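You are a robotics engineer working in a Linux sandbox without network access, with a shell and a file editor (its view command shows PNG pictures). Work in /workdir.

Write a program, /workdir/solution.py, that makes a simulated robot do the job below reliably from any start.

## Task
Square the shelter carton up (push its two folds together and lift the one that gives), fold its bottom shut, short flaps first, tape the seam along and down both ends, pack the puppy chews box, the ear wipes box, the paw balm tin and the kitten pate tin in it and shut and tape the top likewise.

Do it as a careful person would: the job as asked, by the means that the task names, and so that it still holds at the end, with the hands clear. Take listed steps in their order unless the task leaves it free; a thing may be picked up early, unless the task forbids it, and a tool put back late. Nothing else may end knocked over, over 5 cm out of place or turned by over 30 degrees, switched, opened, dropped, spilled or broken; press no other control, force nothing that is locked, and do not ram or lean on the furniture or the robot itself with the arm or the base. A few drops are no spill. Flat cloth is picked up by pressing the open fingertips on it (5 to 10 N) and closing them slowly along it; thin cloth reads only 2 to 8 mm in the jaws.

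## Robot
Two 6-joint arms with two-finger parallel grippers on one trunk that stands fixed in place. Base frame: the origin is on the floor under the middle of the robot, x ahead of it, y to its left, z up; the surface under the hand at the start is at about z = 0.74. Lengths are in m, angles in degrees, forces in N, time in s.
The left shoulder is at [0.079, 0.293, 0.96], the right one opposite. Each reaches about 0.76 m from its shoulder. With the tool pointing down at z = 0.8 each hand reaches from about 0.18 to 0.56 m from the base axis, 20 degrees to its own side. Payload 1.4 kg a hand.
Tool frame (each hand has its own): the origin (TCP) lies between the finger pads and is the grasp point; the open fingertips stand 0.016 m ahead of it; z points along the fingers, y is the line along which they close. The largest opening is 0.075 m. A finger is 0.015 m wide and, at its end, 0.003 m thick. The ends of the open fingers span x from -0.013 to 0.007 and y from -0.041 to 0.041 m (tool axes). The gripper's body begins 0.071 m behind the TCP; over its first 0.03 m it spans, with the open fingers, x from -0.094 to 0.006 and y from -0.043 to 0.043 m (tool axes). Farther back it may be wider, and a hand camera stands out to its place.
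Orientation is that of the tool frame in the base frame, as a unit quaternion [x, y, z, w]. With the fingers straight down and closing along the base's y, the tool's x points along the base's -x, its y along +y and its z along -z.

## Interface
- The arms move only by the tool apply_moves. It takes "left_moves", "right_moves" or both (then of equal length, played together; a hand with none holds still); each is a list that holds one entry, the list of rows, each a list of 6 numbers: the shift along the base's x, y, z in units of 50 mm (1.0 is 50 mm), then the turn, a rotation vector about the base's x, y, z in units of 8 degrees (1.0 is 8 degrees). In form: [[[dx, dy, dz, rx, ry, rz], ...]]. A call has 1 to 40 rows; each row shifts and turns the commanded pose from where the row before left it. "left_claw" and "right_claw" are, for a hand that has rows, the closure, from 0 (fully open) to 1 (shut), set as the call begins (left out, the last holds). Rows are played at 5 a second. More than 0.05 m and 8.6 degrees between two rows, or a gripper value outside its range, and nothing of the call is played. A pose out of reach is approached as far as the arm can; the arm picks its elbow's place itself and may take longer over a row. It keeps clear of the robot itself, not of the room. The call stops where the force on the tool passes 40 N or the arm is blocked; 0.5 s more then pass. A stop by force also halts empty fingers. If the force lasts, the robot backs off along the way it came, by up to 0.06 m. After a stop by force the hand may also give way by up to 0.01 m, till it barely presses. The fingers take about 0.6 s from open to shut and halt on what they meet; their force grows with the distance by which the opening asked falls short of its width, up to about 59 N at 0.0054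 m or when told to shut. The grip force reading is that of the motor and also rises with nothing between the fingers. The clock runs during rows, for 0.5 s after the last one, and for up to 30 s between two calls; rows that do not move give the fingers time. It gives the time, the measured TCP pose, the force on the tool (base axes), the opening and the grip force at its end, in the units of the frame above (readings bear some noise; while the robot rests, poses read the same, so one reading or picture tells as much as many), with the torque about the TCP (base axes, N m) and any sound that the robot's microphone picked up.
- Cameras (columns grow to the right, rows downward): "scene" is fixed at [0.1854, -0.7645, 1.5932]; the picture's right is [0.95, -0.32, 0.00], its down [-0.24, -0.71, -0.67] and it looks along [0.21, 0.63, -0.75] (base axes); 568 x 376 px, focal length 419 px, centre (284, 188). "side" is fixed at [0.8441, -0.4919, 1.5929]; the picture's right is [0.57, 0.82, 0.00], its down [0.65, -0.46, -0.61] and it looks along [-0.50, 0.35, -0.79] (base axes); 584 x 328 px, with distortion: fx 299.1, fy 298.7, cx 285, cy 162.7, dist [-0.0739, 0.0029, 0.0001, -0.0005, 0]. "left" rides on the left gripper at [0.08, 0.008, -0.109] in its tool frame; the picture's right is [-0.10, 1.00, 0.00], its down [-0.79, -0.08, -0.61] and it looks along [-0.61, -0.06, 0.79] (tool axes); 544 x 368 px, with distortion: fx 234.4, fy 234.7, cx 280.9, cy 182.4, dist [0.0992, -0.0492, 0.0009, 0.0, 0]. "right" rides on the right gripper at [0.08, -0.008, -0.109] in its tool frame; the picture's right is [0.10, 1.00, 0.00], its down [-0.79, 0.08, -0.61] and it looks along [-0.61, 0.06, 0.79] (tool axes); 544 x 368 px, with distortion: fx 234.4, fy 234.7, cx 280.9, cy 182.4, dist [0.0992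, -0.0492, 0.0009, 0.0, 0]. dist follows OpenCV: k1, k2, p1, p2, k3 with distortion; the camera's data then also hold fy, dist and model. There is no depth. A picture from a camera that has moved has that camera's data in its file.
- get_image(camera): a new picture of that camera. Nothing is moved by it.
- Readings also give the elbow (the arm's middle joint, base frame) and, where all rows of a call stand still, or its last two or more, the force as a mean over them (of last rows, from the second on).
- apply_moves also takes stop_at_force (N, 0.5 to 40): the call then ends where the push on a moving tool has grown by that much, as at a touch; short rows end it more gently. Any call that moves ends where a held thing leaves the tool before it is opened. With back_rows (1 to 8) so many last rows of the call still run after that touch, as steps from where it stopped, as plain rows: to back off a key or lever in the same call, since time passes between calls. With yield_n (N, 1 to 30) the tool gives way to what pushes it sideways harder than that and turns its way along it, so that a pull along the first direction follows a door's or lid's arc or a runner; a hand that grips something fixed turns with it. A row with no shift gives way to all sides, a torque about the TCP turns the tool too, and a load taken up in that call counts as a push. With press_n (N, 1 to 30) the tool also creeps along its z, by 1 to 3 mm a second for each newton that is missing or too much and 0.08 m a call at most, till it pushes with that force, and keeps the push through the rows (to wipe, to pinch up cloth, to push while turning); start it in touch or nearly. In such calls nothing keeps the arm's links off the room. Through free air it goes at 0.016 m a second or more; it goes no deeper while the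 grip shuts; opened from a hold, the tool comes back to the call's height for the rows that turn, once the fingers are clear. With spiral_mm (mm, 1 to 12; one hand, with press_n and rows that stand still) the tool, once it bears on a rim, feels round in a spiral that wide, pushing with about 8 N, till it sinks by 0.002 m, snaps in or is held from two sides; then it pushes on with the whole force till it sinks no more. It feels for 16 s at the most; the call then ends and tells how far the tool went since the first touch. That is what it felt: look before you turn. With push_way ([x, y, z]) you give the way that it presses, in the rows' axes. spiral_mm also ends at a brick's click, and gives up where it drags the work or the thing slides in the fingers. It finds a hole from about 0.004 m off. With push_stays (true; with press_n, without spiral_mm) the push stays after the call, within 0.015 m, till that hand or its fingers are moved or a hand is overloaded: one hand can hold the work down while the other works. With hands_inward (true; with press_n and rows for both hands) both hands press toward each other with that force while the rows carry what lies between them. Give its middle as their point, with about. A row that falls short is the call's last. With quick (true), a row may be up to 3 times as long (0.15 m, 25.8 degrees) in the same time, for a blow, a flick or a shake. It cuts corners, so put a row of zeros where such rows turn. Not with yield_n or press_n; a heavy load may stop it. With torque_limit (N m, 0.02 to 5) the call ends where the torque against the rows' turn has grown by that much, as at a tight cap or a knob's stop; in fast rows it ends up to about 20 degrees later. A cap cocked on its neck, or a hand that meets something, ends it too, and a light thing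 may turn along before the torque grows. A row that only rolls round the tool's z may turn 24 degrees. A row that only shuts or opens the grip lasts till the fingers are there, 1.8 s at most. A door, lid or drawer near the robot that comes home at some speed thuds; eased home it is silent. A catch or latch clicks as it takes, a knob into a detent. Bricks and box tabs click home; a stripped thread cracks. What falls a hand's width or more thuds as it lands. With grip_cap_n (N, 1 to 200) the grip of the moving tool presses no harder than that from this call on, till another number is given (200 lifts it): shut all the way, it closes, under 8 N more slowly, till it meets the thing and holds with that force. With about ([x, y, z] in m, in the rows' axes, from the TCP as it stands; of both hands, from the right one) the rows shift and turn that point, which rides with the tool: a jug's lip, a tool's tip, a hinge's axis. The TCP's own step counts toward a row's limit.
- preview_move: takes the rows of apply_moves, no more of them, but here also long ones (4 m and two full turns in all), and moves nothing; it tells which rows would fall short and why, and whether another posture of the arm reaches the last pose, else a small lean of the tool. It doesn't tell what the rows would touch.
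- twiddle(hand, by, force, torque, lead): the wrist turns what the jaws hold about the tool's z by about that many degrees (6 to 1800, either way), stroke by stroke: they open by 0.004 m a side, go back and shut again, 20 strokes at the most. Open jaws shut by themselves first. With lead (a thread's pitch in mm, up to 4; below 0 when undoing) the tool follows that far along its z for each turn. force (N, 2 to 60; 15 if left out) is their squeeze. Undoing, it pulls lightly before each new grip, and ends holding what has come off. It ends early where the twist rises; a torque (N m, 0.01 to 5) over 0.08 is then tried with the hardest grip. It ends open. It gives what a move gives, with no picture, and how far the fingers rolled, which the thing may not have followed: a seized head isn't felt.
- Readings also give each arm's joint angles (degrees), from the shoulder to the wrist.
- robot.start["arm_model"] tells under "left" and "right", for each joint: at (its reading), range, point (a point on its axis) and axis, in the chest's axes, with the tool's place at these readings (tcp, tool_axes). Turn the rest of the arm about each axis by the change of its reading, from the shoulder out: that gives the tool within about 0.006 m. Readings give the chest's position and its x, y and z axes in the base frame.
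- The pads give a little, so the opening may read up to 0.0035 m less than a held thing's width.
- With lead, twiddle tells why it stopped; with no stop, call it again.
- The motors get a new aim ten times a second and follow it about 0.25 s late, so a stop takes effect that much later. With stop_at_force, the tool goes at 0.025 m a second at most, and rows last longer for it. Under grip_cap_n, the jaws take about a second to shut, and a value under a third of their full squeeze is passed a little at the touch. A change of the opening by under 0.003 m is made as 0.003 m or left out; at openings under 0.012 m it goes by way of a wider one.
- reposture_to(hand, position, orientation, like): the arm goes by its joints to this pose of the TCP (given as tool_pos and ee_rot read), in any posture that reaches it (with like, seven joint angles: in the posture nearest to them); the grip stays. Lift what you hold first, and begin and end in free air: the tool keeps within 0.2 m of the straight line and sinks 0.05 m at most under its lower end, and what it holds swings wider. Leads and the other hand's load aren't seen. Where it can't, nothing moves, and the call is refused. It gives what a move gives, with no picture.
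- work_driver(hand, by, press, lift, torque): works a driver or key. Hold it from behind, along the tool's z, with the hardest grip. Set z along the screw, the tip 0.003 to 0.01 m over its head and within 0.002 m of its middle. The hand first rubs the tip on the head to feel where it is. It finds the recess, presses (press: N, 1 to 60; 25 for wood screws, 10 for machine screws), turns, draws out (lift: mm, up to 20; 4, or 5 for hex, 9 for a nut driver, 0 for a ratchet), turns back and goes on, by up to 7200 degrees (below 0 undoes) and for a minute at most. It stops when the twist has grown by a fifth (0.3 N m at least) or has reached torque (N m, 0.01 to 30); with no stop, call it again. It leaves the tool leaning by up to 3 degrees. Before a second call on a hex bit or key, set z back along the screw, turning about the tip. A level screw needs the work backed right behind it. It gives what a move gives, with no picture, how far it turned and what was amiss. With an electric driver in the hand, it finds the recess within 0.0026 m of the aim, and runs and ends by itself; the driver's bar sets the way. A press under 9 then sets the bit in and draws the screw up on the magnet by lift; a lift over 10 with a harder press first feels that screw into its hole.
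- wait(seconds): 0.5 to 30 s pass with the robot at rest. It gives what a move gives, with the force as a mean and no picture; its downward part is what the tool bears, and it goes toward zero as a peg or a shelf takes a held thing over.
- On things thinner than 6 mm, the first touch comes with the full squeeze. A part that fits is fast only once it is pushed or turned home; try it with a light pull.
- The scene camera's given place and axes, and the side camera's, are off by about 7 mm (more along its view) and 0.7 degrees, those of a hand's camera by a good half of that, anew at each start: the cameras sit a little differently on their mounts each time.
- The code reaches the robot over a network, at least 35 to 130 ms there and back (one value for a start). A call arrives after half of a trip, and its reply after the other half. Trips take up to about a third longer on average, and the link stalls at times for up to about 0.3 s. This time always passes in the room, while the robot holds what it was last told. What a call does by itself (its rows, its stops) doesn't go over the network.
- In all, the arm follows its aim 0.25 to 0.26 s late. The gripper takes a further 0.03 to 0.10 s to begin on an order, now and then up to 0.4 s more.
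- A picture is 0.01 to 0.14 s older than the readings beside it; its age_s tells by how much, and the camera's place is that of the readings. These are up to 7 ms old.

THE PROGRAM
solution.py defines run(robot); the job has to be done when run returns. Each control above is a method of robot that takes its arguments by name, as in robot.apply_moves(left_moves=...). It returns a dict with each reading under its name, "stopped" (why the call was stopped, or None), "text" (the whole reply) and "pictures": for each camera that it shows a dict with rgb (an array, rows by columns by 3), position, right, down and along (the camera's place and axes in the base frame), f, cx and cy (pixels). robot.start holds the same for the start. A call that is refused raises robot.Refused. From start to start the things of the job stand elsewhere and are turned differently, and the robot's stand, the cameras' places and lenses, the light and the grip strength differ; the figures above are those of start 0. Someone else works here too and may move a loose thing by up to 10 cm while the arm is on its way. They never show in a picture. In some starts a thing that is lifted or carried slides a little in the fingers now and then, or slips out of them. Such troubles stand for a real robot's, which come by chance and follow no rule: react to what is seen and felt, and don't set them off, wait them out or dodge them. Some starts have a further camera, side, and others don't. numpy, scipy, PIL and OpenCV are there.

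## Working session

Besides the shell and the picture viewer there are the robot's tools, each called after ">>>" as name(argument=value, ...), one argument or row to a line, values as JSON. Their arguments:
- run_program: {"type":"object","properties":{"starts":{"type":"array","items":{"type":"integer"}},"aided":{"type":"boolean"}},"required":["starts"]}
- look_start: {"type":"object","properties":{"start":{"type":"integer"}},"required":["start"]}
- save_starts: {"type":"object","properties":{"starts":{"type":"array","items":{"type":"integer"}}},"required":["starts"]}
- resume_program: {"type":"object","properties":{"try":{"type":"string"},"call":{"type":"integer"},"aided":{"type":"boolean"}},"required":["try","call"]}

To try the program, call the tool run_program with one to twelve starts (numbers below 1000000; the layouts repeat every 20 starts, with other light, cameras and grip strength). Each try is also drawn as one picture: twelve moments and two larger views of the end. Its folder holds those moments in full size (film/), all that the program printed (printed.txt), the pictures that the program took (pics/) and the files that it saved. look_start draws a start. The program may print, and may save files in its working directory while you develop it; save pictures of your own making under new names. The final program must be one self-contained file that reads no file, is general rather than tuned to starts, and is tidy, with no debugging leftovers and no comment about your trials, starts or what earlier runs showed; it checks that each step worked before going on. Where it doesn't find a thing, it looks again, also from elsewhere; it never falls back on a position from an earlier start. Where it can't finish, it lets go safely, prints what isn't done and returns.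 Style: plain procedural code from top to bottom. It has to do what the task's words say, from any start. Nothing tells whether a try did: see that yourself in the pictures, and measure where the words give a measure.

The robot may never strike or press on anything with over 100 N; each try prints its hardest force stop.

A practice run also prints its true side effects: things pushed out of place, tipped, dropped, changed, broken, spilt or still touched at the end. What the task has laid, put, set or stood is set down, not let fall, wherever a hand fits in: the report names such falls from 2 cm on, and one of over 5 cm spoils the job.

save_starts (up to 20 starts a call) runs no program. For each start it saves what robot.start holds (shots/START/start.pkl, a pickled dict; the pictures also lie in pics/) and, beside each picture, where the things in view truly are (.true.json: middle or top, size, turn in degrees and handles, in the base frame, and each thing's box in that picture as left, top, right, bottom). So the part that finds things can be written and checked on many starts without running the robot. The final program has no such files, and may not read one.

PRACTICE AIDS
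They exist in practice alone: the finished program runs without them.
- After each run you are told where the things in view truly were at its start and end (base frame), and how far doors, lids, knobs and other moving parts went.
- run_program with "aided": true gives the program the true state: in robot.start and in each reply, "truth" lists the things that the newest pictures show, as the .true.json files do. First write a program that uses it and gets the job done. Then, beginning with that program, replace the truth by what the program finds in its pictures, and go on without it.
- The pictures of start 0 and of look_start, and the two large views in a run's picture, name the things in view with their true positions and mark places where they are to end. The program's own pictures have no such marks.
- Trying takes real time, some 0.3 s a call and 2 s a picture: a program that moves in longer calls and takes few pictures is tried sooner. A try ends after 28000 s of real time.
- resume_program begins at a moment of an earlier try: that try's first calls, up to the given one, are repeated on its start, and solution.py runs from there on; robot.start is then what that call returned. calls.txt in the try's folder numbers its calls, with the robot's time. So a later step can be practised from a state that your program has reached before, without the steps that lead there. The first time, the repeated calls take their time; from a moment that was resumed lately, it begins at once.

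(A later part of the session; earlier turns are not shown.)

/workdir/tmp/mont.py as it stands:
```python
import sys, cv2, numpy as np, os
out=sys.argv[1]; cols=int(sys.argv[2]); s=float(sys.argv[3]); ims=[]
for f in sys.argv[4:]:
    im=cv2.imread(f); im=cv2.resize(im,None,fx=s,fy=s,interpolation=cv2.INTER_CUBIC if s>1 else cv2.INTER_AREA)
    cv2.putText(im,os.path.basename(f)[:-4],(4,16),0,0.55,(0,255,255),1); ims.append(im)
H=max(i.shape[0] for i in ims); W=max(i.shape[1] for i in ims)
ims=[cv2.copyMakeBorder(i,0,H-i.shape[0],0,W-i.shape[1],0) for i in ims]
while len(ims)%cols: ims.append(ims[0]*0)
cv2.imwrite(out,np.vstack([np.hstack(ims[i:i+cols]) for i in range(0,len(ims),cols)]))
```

```bash
cd /workdir && cat src/h_gun.py src/i_carton.py src/j_tape.py src/k_run.py
```

```text
# ---------------------------------------------------------------- handling the tape gun

def hand_on_gun(p, R, facing):
    """The tool's pose on the gun's handle; facing 1 puts the camera toward the roller, as taping needs it."""
    return p + R @ HANDLE, R @ frame(vec(tan(25), 0, -1), facing * X)


def carrying_gun(p, R, force=0 * Z):
    """The pose to aim at so that the held gun has this pose and its roller presses with this force."""
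    place, axes = STATE['gun grasp']
    return loaded('right', p + R @ place, R @ axes, [(force, p + R @ ROLLER), (3.6 * Z, p + R @ [0.016, -0.004, 0])])


def gun_in_hand():
    (p, R), (place, axes) = tool('right'), STATE['gun grasp']
    return p - R @ axes.T @ place, R @ axes.T


def holds_gun():
    return 0.016 < opening('right') < 0.027


def take_gun(facing):
    for _ in range(4):
        look_at('right', GUN)
        p, R = STATE['things'][GUN]
        pose = hand_on_gun(p, R, facing)
        travel('right', raised(pose, 0.08), claw=0.15)
        if move({'right': [pose]}) and np.linalg.norm(tool('right')[0] - pose[0]) < 0.01:
            grip('right', 1, pause=4, grip_cap_n=200)
        if holds_gun():
            STATE['gun grasp'] = place, axes = hand_on_gun(0 * Z, np.eye(3), facing)
            STATE['held']['right'] = placed(GUN_BALLS, -axes.T @ place, axes.T)
            del STATE['things'][GUN]
            move({'right': [carrying_gun(p + 0.014 * Z, R)]}, step=0.015)
            return p, R
        grip('right', 0)
        move({'right': [raised(pose, 0.08)]})
    raise Failed('the tape gun could not be taken')


def lay_gun(p, R):
    """Carries the gun, low over the table, to this pose and lets go of it there."""
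    place, axes = STATE['gun grasp']
    pose = p + R @ place, R @ axes
    move({'right': [carrying_gun(p + 0.014 * Z, R)]}, step=0.02)
    move({'right': [pose]}, step=0.01)
    grip('right', 0.15)
    STATE['held']['right'], STATE['things'][GUN] = EMPTY, (p, R)
    move({'right': [raised(pose, 0.08)]})


def table_beside(point):
    """How far to the right of a point the table is seen to go on."""
    table = top_view(STATE['last look'], 0.0, 'table')[0]
    offsets = GRID[cv2.erode(table, disc(0.005)) > 0.5] - point[:2]
    beside = offsets[np.abs(offsets @ STATE['inward'][:2] + 0.05) < 0.1] @ np.cross(STATE['inward'], Z)[:2]
    return np.percentile(np.r_[beside[beside > 0], 0], 98)


def park_gun():
    """Lays the gun a little aside, and turned so that the hand can take it the way round that taping needs."""
    STATE['gun home'] = p, R = take_gun(-1)
    hub = p + R @ ROLL
    hub = hub - np.clip(min(hub[1] + 0.6, table_beside(hub) - 0.06), 0, 0.12) * np.cross(Z, STATE['inward'])
    poses = [(hub - nearer * STATE['inward'] - turn(yaw * Z) @ R @ ROLL, turn(yaw * Z) @ R)
             for nearer in (0, 0.03, -0.03, 0.06) for yaw in range(0, 100, 5)]

    def score(pose):
        grasps = [raised(hand_on_gun(*pose, facing), height) for facing in (1, -1) for height in (0, 0.08)]
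        clear = box_gaps(placed(GUN_BALLS, *pose), boxes(STATE['room'][1], *things_about(), *carton_boxes())).min()
        return min(ease('right', grasps, 0.06) / 1.5, clear / 0.005)

    STATE['gun park'] = choose(poses, score, 'take the gun')
    lay_gun(*STATE['gun park'])


def put_gun_back():
    take_gun(-1)
    lay_gun(*STATE['gun home'])


# ---------------------------------------------------------------- squaring and turning the carton

CLAMP = 10


def together(poses, steps, **options):
    """Moves both hands through the poses that a function gives for each hand and step."""
    return move({hand: [poses(hand, *step) for step in steps] for hand in SIDE}, **options)


def fold_contacts(carton):
    """Where the flat carton's left fold is pushed, and the tools' axes for pushing the folds."""
    along, across = seam_axes(carton)
    axes = {'left': frame(-Z + tan(38) * along + tan(6) * across, -across),
            'right': frame(-Z - tan(30) * along + tan(10) * across, -across)}
    return vec(*carton['middle'][:2], TABLE) - (HALF_LENGTH + HALF_WIDTH * cos(carton['shear'])) * along + 0.02 * across, axes


def pushing_ease(flat):
    """How well both hands can push the folds of a flat carton that lies like this."""
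    along, across = seam_axes(flat)
    left, axes = fold_contacts(flat)
    ways = {'left': [left, left + 0.06 * along + 0.15 * Z], 'right': [left + 0.385 * along, left + 0.2 * along + 0.16 * Z]}
    poses = {hand: [touch(hand, point, axes[hand]) for point in way] for hand, way in ways.items()}
    gun = thing_boxes(GUN, *STATE['things'][GUN])
    rim = np.array([(*(flat['middle'] + u * along + v * across), 0) for u in (-0.185, 0.185) for v in np.linspace(-0.127, 0.127, 12)])
    return min(*(ease(hand, poses[hand]) / 1.3 for hand in SIDE), box_gaps(rim, boxes(STATE['room'][1], *gun)).min() / 0.02,
               box_gaps(arm_balls('right', *poses['right'][0], 0.0), boxes(*gun)).min() / 0.02)


def choose_bench():
    """Chooses where on the table the carton is squared up, and where it is folded, taped and packed."""
    edge, inward = STATE['edge'], STATE['inward']
    place = vec(0.41, -0.17, TABLE)
    depth = (place - edge) @ inward
    STATE['bench'] = bench = place + (np.clip(depth, 0.115, 0.21) - depth) * inward
    STATE['slew'] = np.interp(bench[0], (0.35, 0.39, 0.44, 0.49), (31, 37, 40, 41))
    changes = sorted(itertools.product((0, -2, 2, -4), range(10), (0, -1, 1, -2, -3)), key=lambda change: np.abs(change) @ (1, 1, 2))
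    flats = (on_its_way(STATE['carton'], bench + vec(x, y - 5, 0) / 100, 4 * yaw - 4, 0, 1) for x, y, yaw in changes)
    STATE['flat place'] = choose(flats, pushing_ease, 'push the folds')


def make_room():
    """Moves goods out of the way of the carton and of the left hand."""
    flat, zones = STATE['flat place'], []
    for share in (0.3, 0.6, 1):
        sliding = on_its_way(STATE['carton'], flat['middle'], heading(flat), 0, share)
        zones.append((sliding['middle'], sliding['axes'].T, (0.19, 0.132, 0.1)))
    zones.append((flat['middle'] + flat['axes'] @ [-0.205, 0.035, 0], flat['axes'].T, (0.035, 0.04, 0.1)))
    zones += [(STATE['bench'], turn(yaw * Z).T, (0.1, 0.135, 0.1)) for yaw in (-5, 18, STATE['slew'])]
    for name in list(GOODS) * 3:
        p, R = STATE['things'][name]
        points = np.vstack([coloured_parts(name)[0][1] * shrink for shrink in ((1, 1, 1), (1, 0, 1), (0, 1, 1))]) @ R.T + p
        if box_gaps(np.column_stack([points, np.full(len(points), 0.004)]), boxes(*zones)).min() < 0:
            shift_good(name, p, zones)


def slide_flat():
    """Slides the flat carton, under the fingertips of both hands, to where its folds can be pushed."""
    start, flat = STATE['carton'], STATE['flat place']

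    def poses(hand, share, up, force=0, style=None):
        away, forward, spin = style or styles[hand]
        carton = on_its_way(start, flat['middle'], heading(flat), 0, share)
        point = carton['middle'] + carton['axes'] @ [-0.01 - 0.125 * SIDE[hand], away, 0.006 + up]
        return touch(hand, point, frame(vec(forward, -0.15 - 0.15 * SIDE[hand], -1), turn(spin * Z) @ -X), -force * Z)

    styles = {hand: choose(itertools.product((0, -0.04, 0.04), (0.1, -0.1, 0.3), (0, -40, 40)),
                           lambda style: ease(hand, [poses(hand, share, 0, style=style) for share in (0, 1)], things=things_about()),
                           'slide the carton') for hand in SIDE}
    for hand in SIDE:
        travel(hand, poses(hand, 0, 0.05), claw=1)
    together(poses, [(0, 0), (0, 0, 5)], step=0.012)
    together(poses, [(share, 0, 5) for share in np.linspace(0.2, 1, 5)], step=0.008)
    together(poses, [(1, 0), (1, 0.05)], step=0.01)


def settle(hand, pose):
    """Corrects the aim for what the joints' friction leaves over."""
    aim = pose[0]
    for _ in range(3):
        error = pose[0] - tool(hand)[0]
        if np.linalg.norm(error) > 0.0007:
            aim = aim + np.clip(error, -0.004, 0.004)
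            move({hand: [(aim, pose[1])]})


def push_folds():
    """Pushes the two folds together, lifts the right one and bends the creases past square so that they stay."""
    along, _ = seam_axes(STATE['carton'])
    left, axes = fold_contacts(STATE['carton'])
    hinge = left + 2 * HALF_LENGTH * along
    right = hinge + 2 * HALF_WIDTH * along

    def beside(hand, height):
        return touch(hand, (left - 0.008 * along if hand == 'left' else right + 0.012 * along) + height * Z, axes[hand])

    def squeezing(hand, fold, force):
        if hand == 'left':
            return touch(hand, left - 0.003 * along + floor[hand] * Z, axes[hand], force * along - (2 + 0.1 * force) * Z)
        return touch(hand, fold + 0.002 * along, axes[hand], force * (unit(left - fold) if fold[2] > TABLE + 0.045 else -along))

    def overbending(hand, angle, force):
        lifted = tips['left'] + 0.213 * ((1 - cos(angle)) * along + sin(angle) * Z)
        push = force * unit(tips['right'] - lifted)
        return touch(hand, lifted, held[hand], push + 0.5 * Z) if hand == 'left' else touch(hand, tips[hand], held[hand], -push)

    def parting(hand, gap, height):
        return touch(hand, tips[hand] - SIDE[hand] * gap * along + height * Z * (hand == 'left'), held[hand])

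    for hand in SIDE:
        travel(hand, beside(hand, 0.06), claw=1)
    together(beside, [(0.02,), (-0.003,)], step=0.015)
    floor = {hand: fingertip(hand)[2] - TABLE for hand in SIDE}
    right = right + (floor['right'] + 0.0065) * Z
    ready = touch('right', right + 0.008 * along, axes['right'])
    move({'left': [squeezing('left', right, 0)], 'right': [ready]})
    settle('right', ready)
    for height, force in ((0, 3), (0, 8), (0.015, 14), (0.025, 20)):
        together(squeezing, [(right + height * Z, force)], step=0.006)
    together(squeezing, [(hinge + 2 * HALF_WIDTH * (cos(angle) * along + sin(angle) * Z) + CARD * Z, force)
                         for angle, force in ((20, 15), (30, 12), (45, 9), (60, 7), (75, 6), (90, 6))], step=0.008)
    tips, held = {hand: fingertip(hand) for hand in SIDE}, {hand: tool(hand)[1] for hand in SIDE}
    together(overbending, [(angle, 6) for angle in (8, 16, 25, 34, 39)], step=0.008)
    together(overbending, [(angle, 5) for angle in (34, 25, 16, 8, 0)], step=0.01)
    together(parting, [(0.01, 0.004)], step=0.006)
    move({'right': [parting('right', 0.11, 0)]}, step=0.015)
    move({'left': [parting('left', 0.03, 0.1)]})
    middle = STATE['carton']['middle'] + HALF_WIDTH * (cos(75) - cos(STATE['carton']['shear'])) * along
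    return grounded(dict(STATE['carton'], middle=middle, shear=75.0))


def square_up():
    flat = look_at_carton()
    for _ in range(4):
        for _ in range(2):
            if pushing_ease(flat) < 0.6 or not stands_at(STATE['flat place']['middle'], heading(STATE['flat place'])):
                make_room()
                slide_flat()
                flat = look_at_carton(STATE['flat place'], flat)
        flat = look_at_carton(push_folds(), flat)
        if flat['shear'] > 55:
            return
    raise Failed('the carton does not open')


def on_its_way(carton, place, yaw, tip, share, lift=0.0):
    """The carton after this share of a carry to a place and heading, in which it is tipped away from the robot."""
    swing = turn(share * wrap(yaw - heading(carton)) * Z) @ turn(-share * tip * carton['axes'][:, 0])
    return grounded(dict(carton, middle=carton['middle'] + share * (place - carton['middle']), axes=swing @ carton['axes']), lift)


def clamping(hand, carton, slant, pitch, gap, force=0):
    """The side of the shut fingertips against an end wall, level with the carton's centre of mass.

    On a sheared carton the two hands press a little off that line, which squares it."""
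    along, across = seam_axes(carton)
    inward = SIDE[hand] * along
    R = frame((sin(pitch) * across + cos(pitch) * Z) * cos(slant) + inward * sin(slant), cos(pitch) * across - sin(pitch) * Z)
    flaps = cos(carton['top'][FRONT]) - cos(carton['bottom'][FRONT])
    point = carton['middle'] + carton['axes'] @ [0, 0.011 * flaps, 0.0004 * SIDE[hand] * (carton['shear'] - 90)]
    point = point - inward * (HALF_LENGTH + CARD + gap + 0.003 * cos(slant))
    return touch(hand, point, R, force * (inward + 0.05 * Z))


def carrying_stages(carton, place, yaw, tip):
    """The carton's poses in a carry, each with how far the hands have pitched by then.

    A tipped carton is set on its edge before the turn is complete, and is rolled down from there."""
    rolled = 24 if tip else 0
    end = on_its_way(carton, place, yaw, tip, 1)
    short = place - sin(rolled) * (end['middle'][2] - TABLE + 0.02) * seam_axes(end)[1]
    stages = [(on_its_way(carton, short, yaw, tip - rolled, share, 0.02 if tip else 0.004), share * (tip - rolled))
              for share in np.linspace(0, 1, 9)]
    return stages + [(on_its_way(stages[-1][0], place, yaw, rolled, share, -0.002), tip - rolled) for share in (0, 0.5, 1)]


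def clamp_styles(place, yaw, tip):
    """For each hand the score, slant and pitch of its best hold for a carry."""
    squared = dict(STATE['carton'], shear=max(STATE['carton']['shear'], 85))
    stages = carrying_stages(squared, place, yaw, tip)
    stages = [(carton, turned, things_about() + carton_boxes(carton)) for carton, turned in ((squared, 0), stages[-1], stages[8], stages[4])]

    def score(hand, slant, pitch):
        worst = 1.0
        for carton, turned, things in stages:
            poses = [clamping(hand, carton, slant, pitch + turned, *press) for press in ((0, 0), (0.025, 0), (0, CLAMP))]
            worst = min(worst, ease(hand, poses[:2], things=things), margin(motor_angles(hand, *poses[2])) / 6)
            if worst < 0:
                break
        return worst

    best = {}
    for hand in SIDE:
        for style in itertools.product((34, 38, 30), sorted(range(90, 195, 4), key=lambda pitch: abs(pitch + tip / 3 - 155))):
            best[hand] = max(best.get(hand, (-np.inf,)), (score(hand, *style), *style))
            if best[hand][0] >= 1:
                break
    return best


def carry(place, yaw, tip=0):
    """Takes the carton between the fingertips of both hands and sets it down at a place and heading, tipped by tip."""
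    styles = clamp_styles(place, yaw, tip)
    if min(styles.values())[0] < 0.15:
        raise Failed('no posture to carry the carton')
    start = STATE['carton']
    stages = carrying_stages(start, place, yaw, tip)

    def poses(hand, carton, turned, gap, force=0):
        return clamping(hand, carton, styles[hand][1], styles[hand][2] + turned, gap, force)

    for hand in SIDE:
        travel(hand, poses(hand, grounded(start, 0.01), 0, 0.025), claw=1)
    together(poses, [(start, 0, 0.008), (start, 0, 0), (start, 0, 0, CLAMP)], step=0.007)
    together(poses, [(*stage, 0, CLAMP) for stage in stages[:-3]], step=0.015, swing=5)
    together(poses, [(*stage, 0, CLAMP) for stage in stages[-3:]], step=0.007)
    together(poses, [(*stages[-1], 0), (*stages[-1], 0.025)], step=0.008)
    look_at_carton(grounded(stages[-1][0]), start)


def tip_over():
    """Tips the carton a quarter turn away from the robot."""
    before = STATE['carton']['axes'][2]
    for _ in range(5):
        score, yaw = max((min(clamp_styles(STATE['bench'], yaw, 90).values())[0], yaw) for yaw in (-10, -3, 4))
        if score < 0.5 and not stands_at(STATE['bench'], -3):
            carry(STATE['bench'], -3)
        else:
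            carry(STATE['bench'], yaw, 90)
        if STATE['carton']['axes'][2] @ before < 0.5:
            return
    raise Failed('the carton could not be turned')


def stands_at(place, yaw):
    return np.linalg.norm((STATE['carton']['middle'] - place)[:2]) < 0.02 and abs(wrap(heading(STATE['carton']) - yaw)) < 4


def stand_at(place, yaw):
    for _ in range(3):
        if not stands_at(place, yaw):
            carry(place, yaw)


# ---------------------------------------------------------------- folding the flaps

def on_flap(hand, hinge, inward, fold, reach, clear, R, force):
    """The fingertips on the outside of an upper flap that is folded this far."""
    along, push = cos(fold) * Z + sin(fold) * inward, cos(fold) * inward - sin(fold) * Z
    return touch(hand, hinge + reach * along - (CARD + clear) * push, R, force * push)


def with_flaps(carton, long=None, short=None):
    flaps = carton[upper_end(carton)]
    return carton | {upper_end(carton): np.r_[flaps[:2] if long is None else [long] * 2, flaps[2:] if short is None else [short] * 2]}


def push_short_flaps():
    """Pushes both short flaps in at once, and far down, so that they spring back to about level."""
    carton = STATE['carton']
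    along, across = seam_axes(carton)
    outward = carton['axes'] @ [sin(carton['shear']), 0, -cos(carton['shear'])]

    def poses(hand, fold, force, clear=0.0, style=None):
        forward, aside = style or styles[hand]
        inward, tilt = SIDE[hand] * outward, np.interp(fold, (0, 40, 110, 135, 165), (52, 38, 38, 30, 12))
        R = frame(-cos(tilt) * Z + sin(tilt) * inward + forward * across, -inward - aside * across)
        hinge = carton['middle'] - SIDE[hand] * HALF_LENGTH * along + (HALF_HEIGHT - CARD) * Z + (0.08 * forward - 0.024) * across
        return on_flap(hand, hinge, inward, fold, 0.055, clear + np.interp(fold, (0, 60, 90, 150), (0.007, 0.001, 0.002, 0.006)), R, force)

    push = [(0, 0), (5, 1.5)] + [(fold, 3.5) for fold in range(15, 136, 15)] + [(148, 4), (160, 4)]
    walls = things_about() + carton_boxes()[:6]
    styles = {hand: choose(itertools.product((0.15, 0.3, 0.0, 0.45, -0.15), (0.5, 0.2, 0.9)),
                           lambda style: ease(hand, [poses(hand, fold, force, style=style) for fold, force in push[::-2] + [(0, 0)]], things=walls),
                           'fold the short flaps') for hand in SIDE}
    for hand in SIDE:
        travel(hand, poses(hand, 0, 0, 0.03), claw=1)
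    together(poses, push, step=0.008, pause=8)
    together(poses, [(fold, 0) for fold in (135, 110, 90, 70, 50, 20)], step=0.012)
    return with_flaps(carton, short=82.0)


def push_long_flaps():
    """Creases both long flaps at once; they spring back about half way."""
    carton = STATE['carton']
    along, across = seam_axes(carton)

    def poses(hand, fold, force, reach=0.062, clear=0.0, style=None):
        forward, slant = style or styles[hand]
        inward = SIDE[hand] * across
        R = frame(-Z + SIDE[hand] * tan(slant) * along + forward * across, -across)
        hinge = carton['middle'] - HALF_WIDTH * inward + HALF_HEIGHT * Z
        return on_flap(hand, hinge, inward, fold, reach, clear + np.interp(fold, (0, 60, 90), (0.014, 0.004, 0.001)), R, force)

    push = [(0, 0), (6, 2), (15, 5), (30, 6), (45, 6), (60, 6), (75, 6), (90, 6)]
    styles = {hand: choose(itertools.product((0.55, 0.4), (36, 44, 52)),
                           lambda style: ease(hand, [poses(hand, fold, force, style=style) for fold, force in push], things=things_about()),
                           'fold the long flaps') for hand in SIDE}
    for hand in SIDE:
        travel(hand, poses(hand, 0, 0, 0.1, 0.01), claw=1)
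    together(poses, [(0, 0, 0.062, 0.01), *push], step=0.008, pause=5)
    together(poses, [(70, 2), (50, 0), (35, 0), (20, 0, 0.1)], step=0.01)
    return with_flaps(dict(carton, shear=89.0), long=44.0)


def fold_short_flaps():
    for _ in range(3):
        before = STATE['carton']
        carton = look_at_carton(push_short_flaps(), before)
        if carton[upper_end(carton)][2:].min() > 65:
            return
    raise Failed('the short flaps do not stay folded')


def fold_long_flaps():
    for _ in range(3):
        before = STATE['carton']
        carton = look_at_carton(push_long_flaps(), before)
        if carton[upper_end(carton)][:2].min() > 35:
            return
    raise Failed('the long flaps do not stay folded')


# ---------------------------------------------------------------- taping

END = HALF_LENGTH + CARD
TAIL = 0.052


def seam_point(carton, right, away, up):
    """A point given from the middle of the shut flaps' outer face."""
    along, across = seam_axes(carton)
    return carton['middle'] + right * along + away * across + (HALF_HEIGHT + CARD + up) * Z


def gun_at(carton, right, up, lean):
    """The gun's pose with its roller at a point of the seam and its handle leaning to the left.

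    Low on the left wall it also cants away from the robot, which keeps the wrist off the trunk."""
    along = seam_axes(carton)[0]
    ahead, back = sin(lean) * along - cos(lean) * Z, cos(lean) * along + sin(lean) * Z
    point = seam_point(carton, right, 0, up)
    cant = np.interp(point[2] - TABLE, (0.055, 0.1), (8, 0)) * (right < 0)
    R = turn(-cant * along) @ np.column_stack([ahead, back, np.cross(ahead, back)])
    return point - R @ ROLLER, R


def rolling(carton, right, up, lean, leftward=0, down=0):
    return carrying_gun(*gun_at(carton, right, up, lean), -leftward * seam_axes(carton)[0] - down * Z)


def roller_place():
    """How far to the right of the seam's middle, and how far above it, the roller is."""
    p, R = gun_in_hand()
    offset = p + R @ ROLLER - seam_point(STATE['carton'], 0, 0, 0)
    return offset @ seam_axes(STATE['carton'])[0], offset[2]


def roll(*steps, step=0.006):
    move({'right': [rolling(STATE['carton'], *each) for each in steps]}, step=step)


def holding(carton, up, force=0):
    """The left hand with a finger on each long flap, near their left ends."""
    along = seam_axes(carton)[0]
    return touch('left', seam_point(carton, -0.085, 0, up), frame(-Z + tan(35) * along, -along), -force * Z)


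def hold_flaps():
    carton = STATE['carton']
    travel('left', holding(carton, 0.082), claw=0)
    move({'left': [holding(carton, 0.047), holding(carton, 0.03, 6)]}, step=0.01)
    for up, force, claw in ((0.017, 11, 0.25), (0.005, 13, 0.5), (0.0, 13, 0.6)):
        move({'left': [holding(carton, up, force)]}, step=0.005, claw=claw, grip_cap_n=200)
    STATE['carton'] = with_flaps(carton, 90.0, 90.0)


def last_edge(lean):
    """The roller's steps over the left edge and down the left wall."""
    r = ROLLER_RADIUS
    over = [(-END - r * sin(a), r * cos(a), lean - 8 * cos(a), -7 * sin(a), 7 * cos(a)) for a in range(0, 91, 15)]
    return [(-0.07, r, lean - 20, 0.5, 7), *over, (-END - r, -TAIL, lean, -7, 0.5)]


def bracing(carton, style, up, force=0 * Z):
    """The shut left hand on the far flap, where it steadies the carton while the gun passes."""
    right, bearing, tilt, spin = style
    lean = turn(bearing * Z) @ seam_axes(carton)[0]
    return touch('left', seam_point(carton, right, 0.048, up), frame(tan(tilt) * lean - Z, -lean) @ turn(spin * Z), force)


def brace_style(carton, lean):
    """The score and style of the best way to steady the carton."""
    place, axes = STATE['gun grasp']
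    guns = [gun_at(carton, *step[:3]) for step in last_edge(lean)[::2]]
    passing = np.vstack([body('right', p + R @ place, R @ axes) for p, R in guns])
    walls = carton_boxes(carton)

    def score(style):
        pose = bracing(carton, style, 0.002)
        reach = ease('left', [pose, raised(pose, 0.03)], things=walls)
        return reach - 9 if reach < 0 else min(reach, ball_gap(arm_balls('left', *pose, 0.0), passing) / 0.025, 2.5 - style[2] / 40 + 5 * style[0])

    return max((score(style), style) for style in itertools.product((-0.06, -0.03, 0.0), range(-80, 1, 10), (35, 45, 55, 65), range(-90, 31, 20)))


def tape_seam():
    """Holds the flaps shut and tapes up the right wall, along the seam and down the left wall."""
    r, lean = ROLLER_RADIUS, 54
    take_gun(1)
    move({'right': [carrying_gun(*raised(gun_in_hand(), 0.06))]})
    hold_flaps()
    carton = STATE['carton']
    travel('right', rolling(carton, END + r + 0.04, -TAIL + 0.01, -5))
    roll((END + r, -TAIL, -5), (END + r, -TAIL, -5, 7))
    roll((END + r, -0.012, -5, 7, -1))
    at_wall = roller_place()[0]
    for up in np.arange(-0.009, 0.03, 0.003):
        roll((END + r, up, -5, 6.5, -1))
        if roller_place()[0] < at_wall - 0.014:
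            break
    roll((roller_place()[0], r, -3, 2.5, 7), (0.02, r, 5, 2, 7), (0.0, r, 5, 1, 7))
    p, R = tool('left')
    move({'left': [(p + 0.003 * Z, R), (p + 0.02 * Z, R)]}, step=0.005)
    move({'left': [(p + 0.06 * Z - 0.08 * seam_axes(carton)[0], R)]})
    rest('left')
    roll(last_edge(lean)[0])
    style = brace_style(carton, lean)[1]
    travel('left', bracing(carton, style, 0.03), claw=1)
    move({'left': [bracing(carton, style, 0.002), bracing(carton, style, 0.002, -14 * Z)]}, step=0.008)
    for step in last_edge(lean)[1:]:
        counter = -14 * Z + 0.6 * step[3] * seam_axes(carton)[0]
        move({'left': [bracing(carton, style, 0.002, counter)], 'right': [rolling(carton, *step)]}, step=0.006)
    move({'left': [bracing(carton, style, 0.002, -8 * Z)], 'right': [rolling(carton, -END - r - 0.012, -TAIL, lean)]}, step=0.008)
    move({'left': [bracing(carton, style, 0.002), bracing(carton, style, 0.04)]}, step=0.01)
    rest('left')
    roll((-END - r - 0.03, 0.06, lean), (-END, 0.09, 20), step=0.025)
    travel('right', carrying_gun(*raised(STATE['gun park'], 0.07)))
    lay_gun(*STATE['gun park'])
    look_at_carton()


# ---------------------------------------------------------------- the job

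def begin(robot):
    start = robot.start
    STATE.update(robot=robot, reading=start, things={}, held={hand: EMPTY for hand in SIDE},
                 aim={hand: read_pose(hand, start) for hand in SIDE},
                 arms={hand: dict(offsets=np.zeros(6), shift=np.zeros(3)) for hand in SIDE},
                 mounts={name: np.zeros(6) for name in start['pictures']})


def job():
    """The steps of the job, each with its name."""
    def shut(end):
        return [(f'fold the short {end} flaps', fold_short_flaps), (f'fold the long {end} flaps', fold_long_flaps),
                ('turn the seam toward the gun', lambda: stand_at(STATE['bench'], STATE['slew'])), (f'tape the {end}', tape_seam)]

    return [('find the things', survey), ('lay the tape gun ready', park_gun), ('choose a place to work', choose_bench),
            ('make room', make_room), ('square the carton up', square_up), ('stand the carton bottom up', tip_over),
            *shut('bottom'), ('lay the carton on its side', tip_over), ('stand the carton upright', tip_over),
            *[(f'pack the {name}', functools.partial(pack, name)) for name in GOODS],
            *shut('top'), ('put the tape gun back', put_gun_back)]


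def run(robot):
    begin(robot)
    steps = job()
    try:
        while steps:
            steps[0][1]()
            steps.pop(0)
    except (Failed, robot.Refused) as trouble:
        print(f'Stopped: {trouble}. Not done: ' + ', '.join(name for name, _ in steps) + '.')
```

```bash
cd /workdir && cat build.py dev/dbg.py tmp/ed.py tmp/tp.py tmp/s.sh; ls runs | tail -5; nproc; free -g
```

```text
"""build.py final | build.py LAST [extra.py] | build.py LAST [extra.py] from=RUN step=K (or call=N first=K)"""
import sys,glob,pickle,base64,re,py_compile
a=[x for x in sys.argv[1:] if '=' not in x]; o=dict(x.split('=') for x in sys.argv[1:] if '=' in x)
s=''.join(open(f).read() for f in sorted(glob.glob('/workdir/src/*.py')))
def states(d):
    with open(d+'/states.pkl','rb') as f:
        while True:
            try: yield pickle.load(f)
            except EOFError: return
if a[0]!='final':
    s+=open('/workdir/dev/dbg.py').read()+f'LAST = {a[0]}\n'
    if 'from' in o:
        opts=[]
        for i,name in enumerate(o['from'].split(',')):
          for d in sorted(glob.glob('/workdir/runs/'+(name.replace('_','_start') if '_' in name else name+'_*'))):
            hit=[e for e in states(d) if (e[1]==int(o['step']) if 'step' in o else e[0]==int(o['call'].split(',')[i]))]
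            if not hit: continue
            n,k,st=hit[-1]; clock=[float(l.split()[1]) for l in open(d+'/calls.txt') if l.startswith(f'{n} ')][0]
            opts.append((clock,n,st)); print('resume',d.split('/')[-1],'call',n)
        s+=f"FIRST = {o.get('first',o.get('step',99))}\nRESUME = {base64.b64encode(pickle.dumps(opts))!r}\n"
    for f in a[1:]: s+=open(f).read()
open('/workdir/solution.py','w').write(s); py_compile.compile('/workdir/solution.py',doraise=True)


# ================================================================ DEBUG LAYER (dev builds only)
import pickle, base64, sys, time, traceback
np.set_printoptions(precision=4, suppress=True, linewidth=200)
fm = lambda v: ','.join(f'{x:.0f}' if abs(x) > 0.5 else '0' for x in np.ravel(v))
DBG = dict(n=0, tr={}, now={})
def log(*a, f='log.txt'):
    with open(f, 'a') as o: print(*a, file=o)
def note(*a):
    log(*a, f='sum.txt'); log('##', *a)
def short(t): return t['name'].replace('shelter carton ', '')
def true_carton(tr):
    th = [tr[n]['now'] if n != 'back wall' else 180 - tr[n]['now'] for n in ('left wall', 'right wall', 'back wall') if n in tr]
    if not th: return None
    names = ['front', 'back', 'left', 'right']
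    c = dict(middle=0 * Z, axes=np.eye(3), shear=th[0], **{e: np.array([(tr.get(f'{w} {e} flap') or DBG['tr'].get(f'{w} {e} flap') or {'now': 0})['now'] for w in names], float) for e in ('bottom', 'top')})
    mids = panels(c)[0]; A = []; B = []
    for i, w in enumerate(names):
        for j, n in enumerate(('shelter carton' if w == 'front' else w + ' wall', w + ' bottom flap', w + ' top flap')):
            if n in tr: A.append(mids[3 * i + j]); B.append(tr[n]['centre'])
    if len(A) < 3: return None
    A = np.array(A); B = np.array(B)
    if np.linalg.svd(A - A.mean(0))[1][1] < 0.03: return None
    R = Rotation.align_vectors(B - B.mean(0), A - A.mean(0))[0].as_matrix()
    return dict(c, middle=B.mean(0) - R @ A.mean(0), axes=R)
def show_carton(c):
    R = c['axes']; f = np.cross(Z, R[:, 0])
    return f"C {fm(c['middle'] * 1000)} y{heading(c):.0f} p{atan(R[2, 1], R[:, 1] @ f):.0f} r{np.degrees(np.arcsin(R[2, 0])):.0f} s{c['shear']:.0f} b{fm(c['bottom'])} t{fm(c['top'])}"
def caller():
    names = [f.name for f in traceback.extract_stack()[:-2] if f.name not in ('move', 'together', 'g', 'grip', 'roll')]
    return names[-1]
class Proxy:
    def __init__(s, r): s.r = r; s.start = r.start; s.Refused = r.Refused; s.keep(r.start)
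    def keep(s, r):
        DBG['now'] = {short(t): t for t in r.get('truth') or []}; DBG['tr'].update(DBG['now'])
        c = true_carton(DBG['now'])
        if c: DBG['carton'] = c
        return c
    def apply_moves(s, **k):
        r = s.r.apply_moves(**k); DBG['n'] += 1; c = s.keep(r); o = f"{DBG['n']} {caller()}"
        for h in SIDE:
            if h + '_moves' in k:
                p, R = true_pose(h, joints_for(h, *read_pose(h, r)))
                o += f" |{h[0]} {fm((p + FINGER * R[:, 2]) * 1000)} F{fm(r[h + '_contact_force'])}" + (f" w{r[h + '_gripper_width'] * 1000:.0f}" if h + '_claw' in k else '')
        if c and show_carton(c) != DBG.get('said'): DBG['said'] = show_carton(c); o += ' | ' + DBG['said']
        log(o)
        odd = {a: b for a, b in r.items() if b and a not in ('text', 'clock', 'truth', 'pictures') and not a.startswith(('left_', 'right_', 'chest', 'left joints', 'right joints'))}
        if odd:
            text = ' '.join(f'{a}: {b}'[:70] for a, b in odd.items())
            (log if 'rip' in text and len(odd) == 1 else note)(f"   !{DBG['n']} {caller()} {text}")
        with open('trace.pkl', 'ab') as f: pickle.dump(dict(n=DBG['n'], k=k, r={a: b for a, b in r.items() if a not in ('pictures', 'text')}), f)
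        return r
    def get_image(s, **k):
        r = s.r.get_image(**k); DBG['n'] += 1; s.keep(r); return r
def spy(name, show):
    f = globals()[name]
    def g(*a, **k):
        r = f(*a, **k); t = show(r, *a)
        if t: note(f"   {DBG['n']} {t}")
        return r
    globals()[name] = g
def plain_state(): return {k: v for k, v in STATE.items() if k not in ('robot', 'reading', 'last look')}
def keep_pic(pic, *a):
    pickle.dump(dict(pic={k: v for k, v in pic.items() if k not in ('rgb', 'warm', 'light', 'green')}, state=plain_state(), tr=DBG['tr'], carton=DBG.get('carton'),
                     reading={a: b for a, b in STATE['reading'].items() if a not in ('pictures', 'text', 'truth')}), open(f"s{DBG['n']:03d}_{pic['name']}.pkl", 'wb'))
    cv2.imwrite(f"s{DBG['n']:03d}_{pic['name']}.png", pic['rgb'][..., ::-1])
def keep_state(*a):
    with open('states.pkl', 'ab') as f: pickle.dump((DBG['n'], None, plain_state()), f)
def say_spot(r, pics, name, *a):
    t = DBG['tr'].get('red tape gun' if name == GUN else name)
    if not r: return f'spot {name} FAILED'
    p, R = STATE['things'][name]
    if not t: return f'spot {name.split()[1]} {r:.2f} {fm(p[:2] * 1000)}'
    e = (p - t['centre'])[:2] * 1000; a = 0 if name.endswith('tin') else wrap(atan(R[1, 0], R[0, 0]) - t['yaw'], 90)
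    text = f"spot {name.split()[1]} {r:.2f} err {fm(e)} a{a:.0f}"
    if r < 0.6 or np.abs(e).max() > 3 or abs(a) > 3: return text
    log('##', text)
def say_carton(c, *a):
    t = DBG.get('carton'); end = upper_end(c)
    if not t: return f"look {DBG.get('share', 0):.2f} " + show_carton(c)
    return f"look {DBG.pop('share', 0):.2f} err {fm((c['middle'] - t['middle']) * 1000)} y{heading(c) - heading(t):.0f} s{c['shear'] - t['shear']:.0f} f{fm(c[end] - t[end])} TRUE {show_carton(t)}"
spy('prepared', keep_pic); spy('move', keep_state); spy('spot', say_spot); spy('look_at_carton', say_carton)
spy('fit_carton', lambda r, *a: DBG.update(share=max(r[1], DBG.get('share', 0))))
spy('calibrate', lambda r, *a: f'calibrated {r:.2f} ' + say_carton(STATE['carton']))
FIRST, LAST, RESUME, EXTRA = 0, 99, None, None
def run(robot):
    robot = Proxy(robot)
    if RESUME:
        options = pickle.loads(base64.b64decode(RESUME))
        _, DBG['n'], state = min(options, key=lambda o: abs(o[0] - robot.start['clock'])); STATE.update(state, robot=robot, reading=robot.start)
    else: begin(robot)
    try:
        for k, (name, f) in list(enumerate(job()))[FIRST:LAST + 1]:
            with open('states.pkl', 'ab') as o: pickle.dump((DBG['n'], k, plain_state()), o)
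            note(f"{k} {name} @{DBG['n']} t{STATE['reading']['clock']:.0f}"); f()
        with open('states.pkl', 'ab') as o: pickle.dump((DBG['n'], LAST + 1, plain_state()), o)
        if EXTRA: EXTRA()
        note(f"END @{DBG['n']} t{STATE['reading']['clock']:.0f}")
    except Exception as e:
        note(f"FAIL @{DBG['n']} {e!r} " + '<'.join(x.name + ':' + str(x.lineno) for x in traceback.extract_tb(e.__traceback__)[-1:0:-1] if x.name != 'g'))
import glob,re
def F(k): return glob.glob(f'/workdir/src/{k}_*.py')[0] if len(k)==1 else k
def sub(f,*pairs):
    f=F(f); s=open(f).read()
    for a,b in zip(pairs[::2],pairs[1::2]):
        assert a in s,(f,a); s=s.replace(a,b)
    open(f,'w').write(s)
def redef(f,name,text):
    """replace a top-level function"""
    f=F(f); s=open(f).read(); m=re.search(r'^def '+name+r'\(.*?(?=\n\n\n|\n*\Z)',s,re.S|re.M); assert m,name
    open(f,'w').write(s[:m.start()]+text.strip('\n')+s[m.end():] if text else s[:m.start()-3]+s[m.end():])
"""roller log of a run: tp.py RUN first last"""
exec(open('/workdir/tmp/new.py').read())
r=sys.argv[1]; T=trace(r); S={e[0]:e[2] for e in stream(rundir(r)+'/states.pkl')}
for n in range(int(sys.argv[2]),int(sys.argv[3])+1):
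    if n not in S or n not in T or 'right_moves' not in T[n]['k']: continue
    STATE.clear(); STATE.update(S[n],reading=T[n]['r']); p,R=gun_in_hand(); u,v=seam_axes(STATE['carton']); B=np.array([u,v,Z])
    t=[t for t in T[n]['r'].get('truth') or [] if 'gun' in t['name']]; F=-(np.array(T[n]['r']['right_contact_force'])+3.6*Z)
    o=f"{n} rol {fm(B@(p+R@ROLLER-seam_point(STATE['carton'],0,0,0))*1000)} lean {atan(R[:,0]@u,-R[2,0]):.0f} F {fm(B@F)} {T[n]['r'].get('heard') or ''}"
    if t: o+=f" | gun err {fm(R.T@(np.array(t[0]['centre'])-p)*1000)}"
    print(o)
#!/bin/bash
# summaries of a run (default: the latest)
cd /workdir; n=${1:-$(ls runs | tail -1 | cut -c1-3)}; for d in runs/${n/_/_start}*; do echo "== $d"; tail -${2:-60} $d/sum.txt; done
055_start13
056_start13
057_start13
058_start13
059_start13
2
               total        used        free      shared  buff/cache   available
Mem:               3           0           3           0           0           3
Swap:              0           0           0
```

```bash
cd /workdir && python3 tmp/tp.py 059_13 125 165; cat tmp/new.py; sed -n '/^129 /,/^160 /p' runs/059_start13/log.txt | cut -c1-200; ls runs/059_start13 runs/059_start13/film
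```

```text
130 rol 166,-1,-43 lean -5 F -1,0,0  | gun err 0,-4,2
131 rol 125,-2,-52 lean -5 F -7,0,-1 rip | gun err -2,2,4
132 rol 119,-3,-12 lean -6 F -6,0,0 rip | gun err -2,2,4
133 rol 120,-3,-9 lean -6 F -6,1,2  | gun err -1,1,5
134 rol 120,-3,-6 lean -6 F -5,0,2  | gun err -1,1,5
135 rol 120,-4,-4 lean -6 F -6,1,2  | gun err -1,1,4
136 rol 119,-4,0 lean -6 F -5,1,1  | gun err -2,1,5
137 rol 119,-4,2 lean -6 F -7,0,0  | gun err -2,1,4
138 rol 48,-14,17 lean -18 F 0,0,0 rip | gun err 0,-2,4
139 rol -9,-7,9 lean 3 F -2,-2,-6 snap, rip | gun err -2,-3,3
143 rol -72,0,13 lean 34 F 0,0,-8 rip, rip, rip | gun err -2,-3,3
146 rol -130,-1,-1 lean 43 F -1,-2,0 rip | gun err -1,-6,2
147 rol -131,-7,-8 lean 43 F 0,0,1  | gun err -2,-5,2
148 rol -122,-11,-3 lean 46 F 0,1,1  | gun err -2,-6,2
149 rol -119,-12,-1 lean 49 F 1,1,1  | gun err -3,-8,2
150 rol -118,-10,2 lean 51 F 1,0,0  | gun err -4,-8,2
151 rol -115,-9,8 lean 54 F 5,-1,-3 rip | gun err -5,-9,2
152 rol -86,-26,30 lean 63 F 0,0,0  | gun err -4,-7,2
153 rol -59,-43,17 lean 73 F 0,-1,-5 snap | gun err -5,-4,2
154 rol -81,-31,12 lean 70 F -1,1,-10  | gun err -3,-2,3
157 rol -116,-1,91 lean 20 F -1,1,2  | gun err 0,-7,4
159 rol 445,-91,-82 lean 89 F 2,-1,-1  | gun err 3,6,1
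160 rol 443,-91,-138 lean 89 F 2,0,1  | gun err 4,5,1
161 rol 442,-92,-154 lean 86 F -1,0,-2  | gun err 3,4,2
162 rol 443,-92,-154 lean 87 F -1,-1,-3  | gun err 3,4,1
163 rol 443,-92,-75 lean 87 F -1,1,-3  | gun err 3,4,-78
import pickle, json, glob, sys, os, time
for f in sorted(glob.glob('/workdir/src/*.py')): exec(open(f).read())
np.set_printoptions(precision=4, suppress=True, linewidth=200)
fm=lambda v: ','.join(f'{x:.0f}' if abs(x) > 0.5 else '0' for x in np.ravel(v))
def load_start(s): return pickle.load(open(f'/workdir/shots/{s}/start.pkl','rb'))
def start_truth(s):
    d={}
    for f in glob.glob(f'/workdir/shots/{s}/pics/*.true.json'):
        for t in json.load(open(f))['things']: d[t['name'].replace('shelter carton ','')]=t
    return d
class Fake: pass
def fresh(st):
    r=Fake(); r.start=st; STATE.clear()
    STATE.update(robot=r,reading=st,arms={h:dict(offsets=np.zeros(6),shift=np.zeros(3)) for h in SIDE},mounts={n:np.zeros(6) for n in st['pictures']},held={h:np.zeros((0,4)) for h in SIDE},aim={h:read_pose(h,st) for h in SIDE},things={})
def old_shot(f):
    f=f.rsplit('.',1)[0]; d=pickle.load(open(f+'.pkl','rb')); p=d['pic']; p['rgb']=cv2.imread(f+'.png')[...,::-1].copy(); STATE['reading']=d['last']; return prepared(f.split('_')[-1],p)
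def rundir(r): return sorted(glob.glob('/workdir/runs/'+(r.replace('_','_start') if '_' in r else r+'_*')))[0]
def stream(f):
    with open(f,'rb') as o:
        while True:
            try: yield pickle.load(o)
            except EOFError: return
def trace(r): return {e['n']:e for e in stream(rundir(r)+'/trace.pkl')}
def at_call(r,n):
    st=[e for e in stream(rundir(r)+'/states.pkl') if e[0]<=n][-1][2]; tr=trace(r); STATE.clear(); STATE.update(st,reading=tr[max(k for k in tr if k<=n)]['r'])
def shot(r,n):
    f=glob.glob(f'{rundir(r)}/s{n:03d}_*.pkl')[0]; d=pickle.load(open(f,'rb')); STATE.clear(); STATE.update(d['state'],reading=d['reading'])
    p=prepared(d['pic']['name'],dict(d['pic'],rgb=cv2.imread(f[:-3]+'png')[...,::-1].copy())); p['tr']=d['tr']; p['true']=d['carton']; return p
129 hold_flaps |l 355,-93,917 F-2,2,18 w31 | C 414,-166,866 y37 p-90 r-0 s90 b90,90,90,90 t0,2,0,0
130 travel |r 549,-327,1061 F0,-1,-4
131 tape_seam |r 524,-296,1052 F4,-5,-3 | C 414,-166,865 y37 p-90 r-0 s90 b90,90,90,90 t0,2,0,0
   !131 tape_seam heard: rip
132 tape_seam |r 521,-294,1091 F4,-5,-4 | C 411,-162,869 y37 p-90 r2 s90 b90,90,90,90 t0,2,0,0
   !132 tape_seam heard: rip
133 tape_seam |r 521,-294,1095 F3,-5,-6
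134 tape_seam |r 521,-294,1098 F3,-4,-5
135 tape_seam |r 521,-294,1100 F3,-5,-5
136 tape_seam |r 522,-294,1103 F2,-5,-5
137 tape_seam |r 521,-294,1105 F4,-5,-4 | C 411,-162,870 y37 p-90 r2 s90 b90,90,90,90 t0,2,0,0
138 tape_seam |r 497,-269,1106 F0,0,-3 | C 413,-164,866 y37 p-90 r-0 s90 b90,90,90,90 t0,2,0,0
   !138 tape_seam heard: rip
139 tape_seam |r 425,-168,1117 F2,0,2
   !139 tape_seam heard: snap, rip
140 tape_seam |l 354,-92,937 F-1,0,0
141 tape_seam |l 306,-29,978 F1,0,0
142 travel |l 244,572,1055 F1,0,0 | C 412,-165,865 y37 p-90 r0 s90 b90,90,90,90 t0,2,0,0
143 tape_seam |r 330,-39,1103 F0,0,4 | C 412,-165,866 y37 p-90 r-0 s90 b90,90,90,90 t0,2,0,0
   !143 tape_seam heard: rip, rip, rip
144 travel |l 412,-91,949 F-2,2,0 w0 | C 412,-165,866 y37 p-90 r-0 s90 b90,90,90,90 t0,1,0,0
   !144 travel heard: rip
145 tape_seam |l 416,-87,916 F1,-1,14 | C 412,-165,865 y37 p-90 r-0 s90 b90,90,90,90 t0,1,0,0
146 tape_seam |l 415,-87,916 F1,-1,13 |r 279,27,1075 F2,0,-3 | C 412,-165,866 y37 p-90 r-0 s90 b90,90,90,90 t0,1,0,0
   !146 tape_seam heard: rip
147 tape_seam |l 415,-87,916 F2,-2,12 |r 276,28,1066 F0,0,-4
148 tape_seam |l 415,-86,916 F0,-2,12 |r 275,26,1065 F0,-1,-4
149 tape_seam |l 414,-86,916 F2,-3,13 |r 273,28,1062 F-1,0,-5
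150 tape_seam |l 414,-86,916 F2,-5,11 |r 271,32,1061 F-1,1,-4
151 tape_seam |l 414,-86,916 F3,-4,14 |r 268,36,1060 F-3,5,-1
   !151 tape_seam heard: rip
152 tape_seam |l 414,-86,916 F2,-3,13 |r 270,23,1058 F0,0,-3 | C 413,-165,866 y37 p-90 r-0 s90 b90,90,90,90 t0,1,0,0
153 tape_seam |l 414,-86,916 F2,-3,14 |r 272,7,1017 F0,1,2
##    !153 tape_seam heard: snap
154 tape_seam |l 415,-89,918 F-2,1,6 |r 263,26,1020 F0,-1,6
155 tape_seam |l 414,-92,959 F0,0,-1
156 travel |l 244,572,1054 F1,0,0 | C 413,-165,865 y37 p-90 r-0 s90 b90,90,90,90 t0,1,0,0
157 tape_seam |r 328,-38,1196 F0,-1,-5
158 travel |r 432,-632,865 F0,-1,-3 | C 414,-165,866 y37 p-90 r-0 s90 b90,90,90,90 t0,1,0,0
159 travel |r 428,-633,826 F-1,2,-3
160 lay_gun |r 427,-633,770 F-1,2,-4
runs/059_start13:
calls.txt
film
film.png
log.txt
pics
printed.txt
s085_left.pkl
s085_left.png
s087_right.pkl
s087_right.png
s088_scene.pkl
s088_scene.png
s094_left.pkl
s094_left.png
s096_right.pkl
s096_right.png
s097_scene.pkl
s097_scene.png
s103_left.pkl
s103_left.png
s105_right.pkl
s105_right.png
s106_scene.pkl
s106_scene.png
s114_left.pkl
s114_left.png
s116_right.pkl
s116_right.png
s117_scene.pkl
s117_scene.png
s119_right.pkl
s119_right.png
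s165_left.pkl
s165_left.png
s167_right.pkl
s167_right.png
s168_scene.pkl
s168_scene.png
solution.py
states.pkl
sum.txt
trace.pkl

runs/059_start13/film:
00_149s.png
01_159s.png
02_176s.png
03_191s.png
04_215s.png
05_229s.png
06_256s.png
07_276s.png
08_313s.png
09_333s.png
10_369s.png
11_382s.png
```

```bash
cd /workdir && python3 tmp/mont.py /tmp/m.png 2 1.3 runs/059_start13/s165_left.png runs/059_start13/s167_right.png runs/059_start13/film/08_313s.png runs/059_start13/film/09_333s.png; sed -n 1,45p src/e_things.py
```

```text
# ---------------------------------------------------------------- the goods and the tape gun

GOODS = {'puppy chews box': ('purple', vec(0.0275, 0.0425, 0.017)), 'ear wipes box': ('green', vec(0.0225, 0.035, 0.013)),
         'paw balm tin': ('orange', vec(0.026, 0.026, 0.015)), 'kitten pate tin': ('blue', vec(0.028, 0.028, 0.017))}
GUN = 'tape gun'
# The gun's x runs from its handle to its roller, y to the side of the roll and z along the roll's axle.
GUN_HEIGHT, ROLLER_RADIUS = 0.029, 0.012
HANDLE, ROLL, ROLLER = vec(-0.052, -0.0173, 0.001), vec(0.033, 0.0085, 0), vec(0.1415, -0.044, 0)
GUN_BALLS = np.vstack([balls_along((-0.14, -0.0173, 0), (-0.02, -0.0173, 0), 0.017, 0.017, 6),
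                       [(*(ROLL + [0.032 * cos(a), 0.032 * sin(a), z]), 0.023) for a in range(0, 360, 45) for z in (-0.007, 0.007)],
                       balls_along((0.09, -0.03, 0), (0.13, -0.035, 0), 0.022, 0.022, 2)])


def coloured_parts(name):
    """The convex parts by which a thing is recognised: their colours and corners."""
    if name == GUN:
        grip_middle = vec(-0.088, -0.0173, 0)
        handle = np.vstack([block(vec(0.064, 0.011, 0.012), grip_middle), block(vec(0.064, 0.007, 0.016), grip_middle)])
        return [('red', drum(0.038, [0.025], ROLL)), ('red', handle)]
    colour, half = GOODS[name]
    return [(colour, drum(half[0], (-half[2], half[2])) if name.endswith('tin') else block(half))]


def match_part(pic, colour, corners, p, R, reach):
    """Points on a part's outline, the pixels near them where its colour ends, the outward normals, and how many were tried."""
    pixels = project(pic, corners @ R.T + p)
    ring = cv2.convexHull(pixels.astype(np.float32), returnPoints=False)[:, 0]
    points, normals = [], []
    for a, b in zip(ring, np.roll(ring, -1)):
        count = 1 + int(np.linalg.norm(corners[b] - corners[a]) / 0.004)
        points += [corners[a] + (corners[b] - corners[a]) * (k + 0.5) / count for k in range(count)]
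        normals += [unit((pixels[b] - pixels[a])[::-1] * [1, -1] + 1e-9)] * count
    seen = visible(pic, np.array(points) @ R.T + p)
    points, normals = np.array(points)[seen], np.array(normals)[seen]
    if not seen.any():
        return points, normals, normals, 0
    pixels, steps = project(pic, points @ R.T + p), np.arange(-reach, reach + 0.1, 0.5)
    coloured = sample(colour_mask(pic, colour).astype(np.float32), pixels[:, None] + steps[:, None] * normals[:, None]) > 0.5
    ends = np.where(coloured, steps + 0.25, -np.inf).max(1)
    found = np.abs(ends) < reach
    return points[found], pixels[found] + ends[found, None] * normals[found], normals[found], len(points)
```

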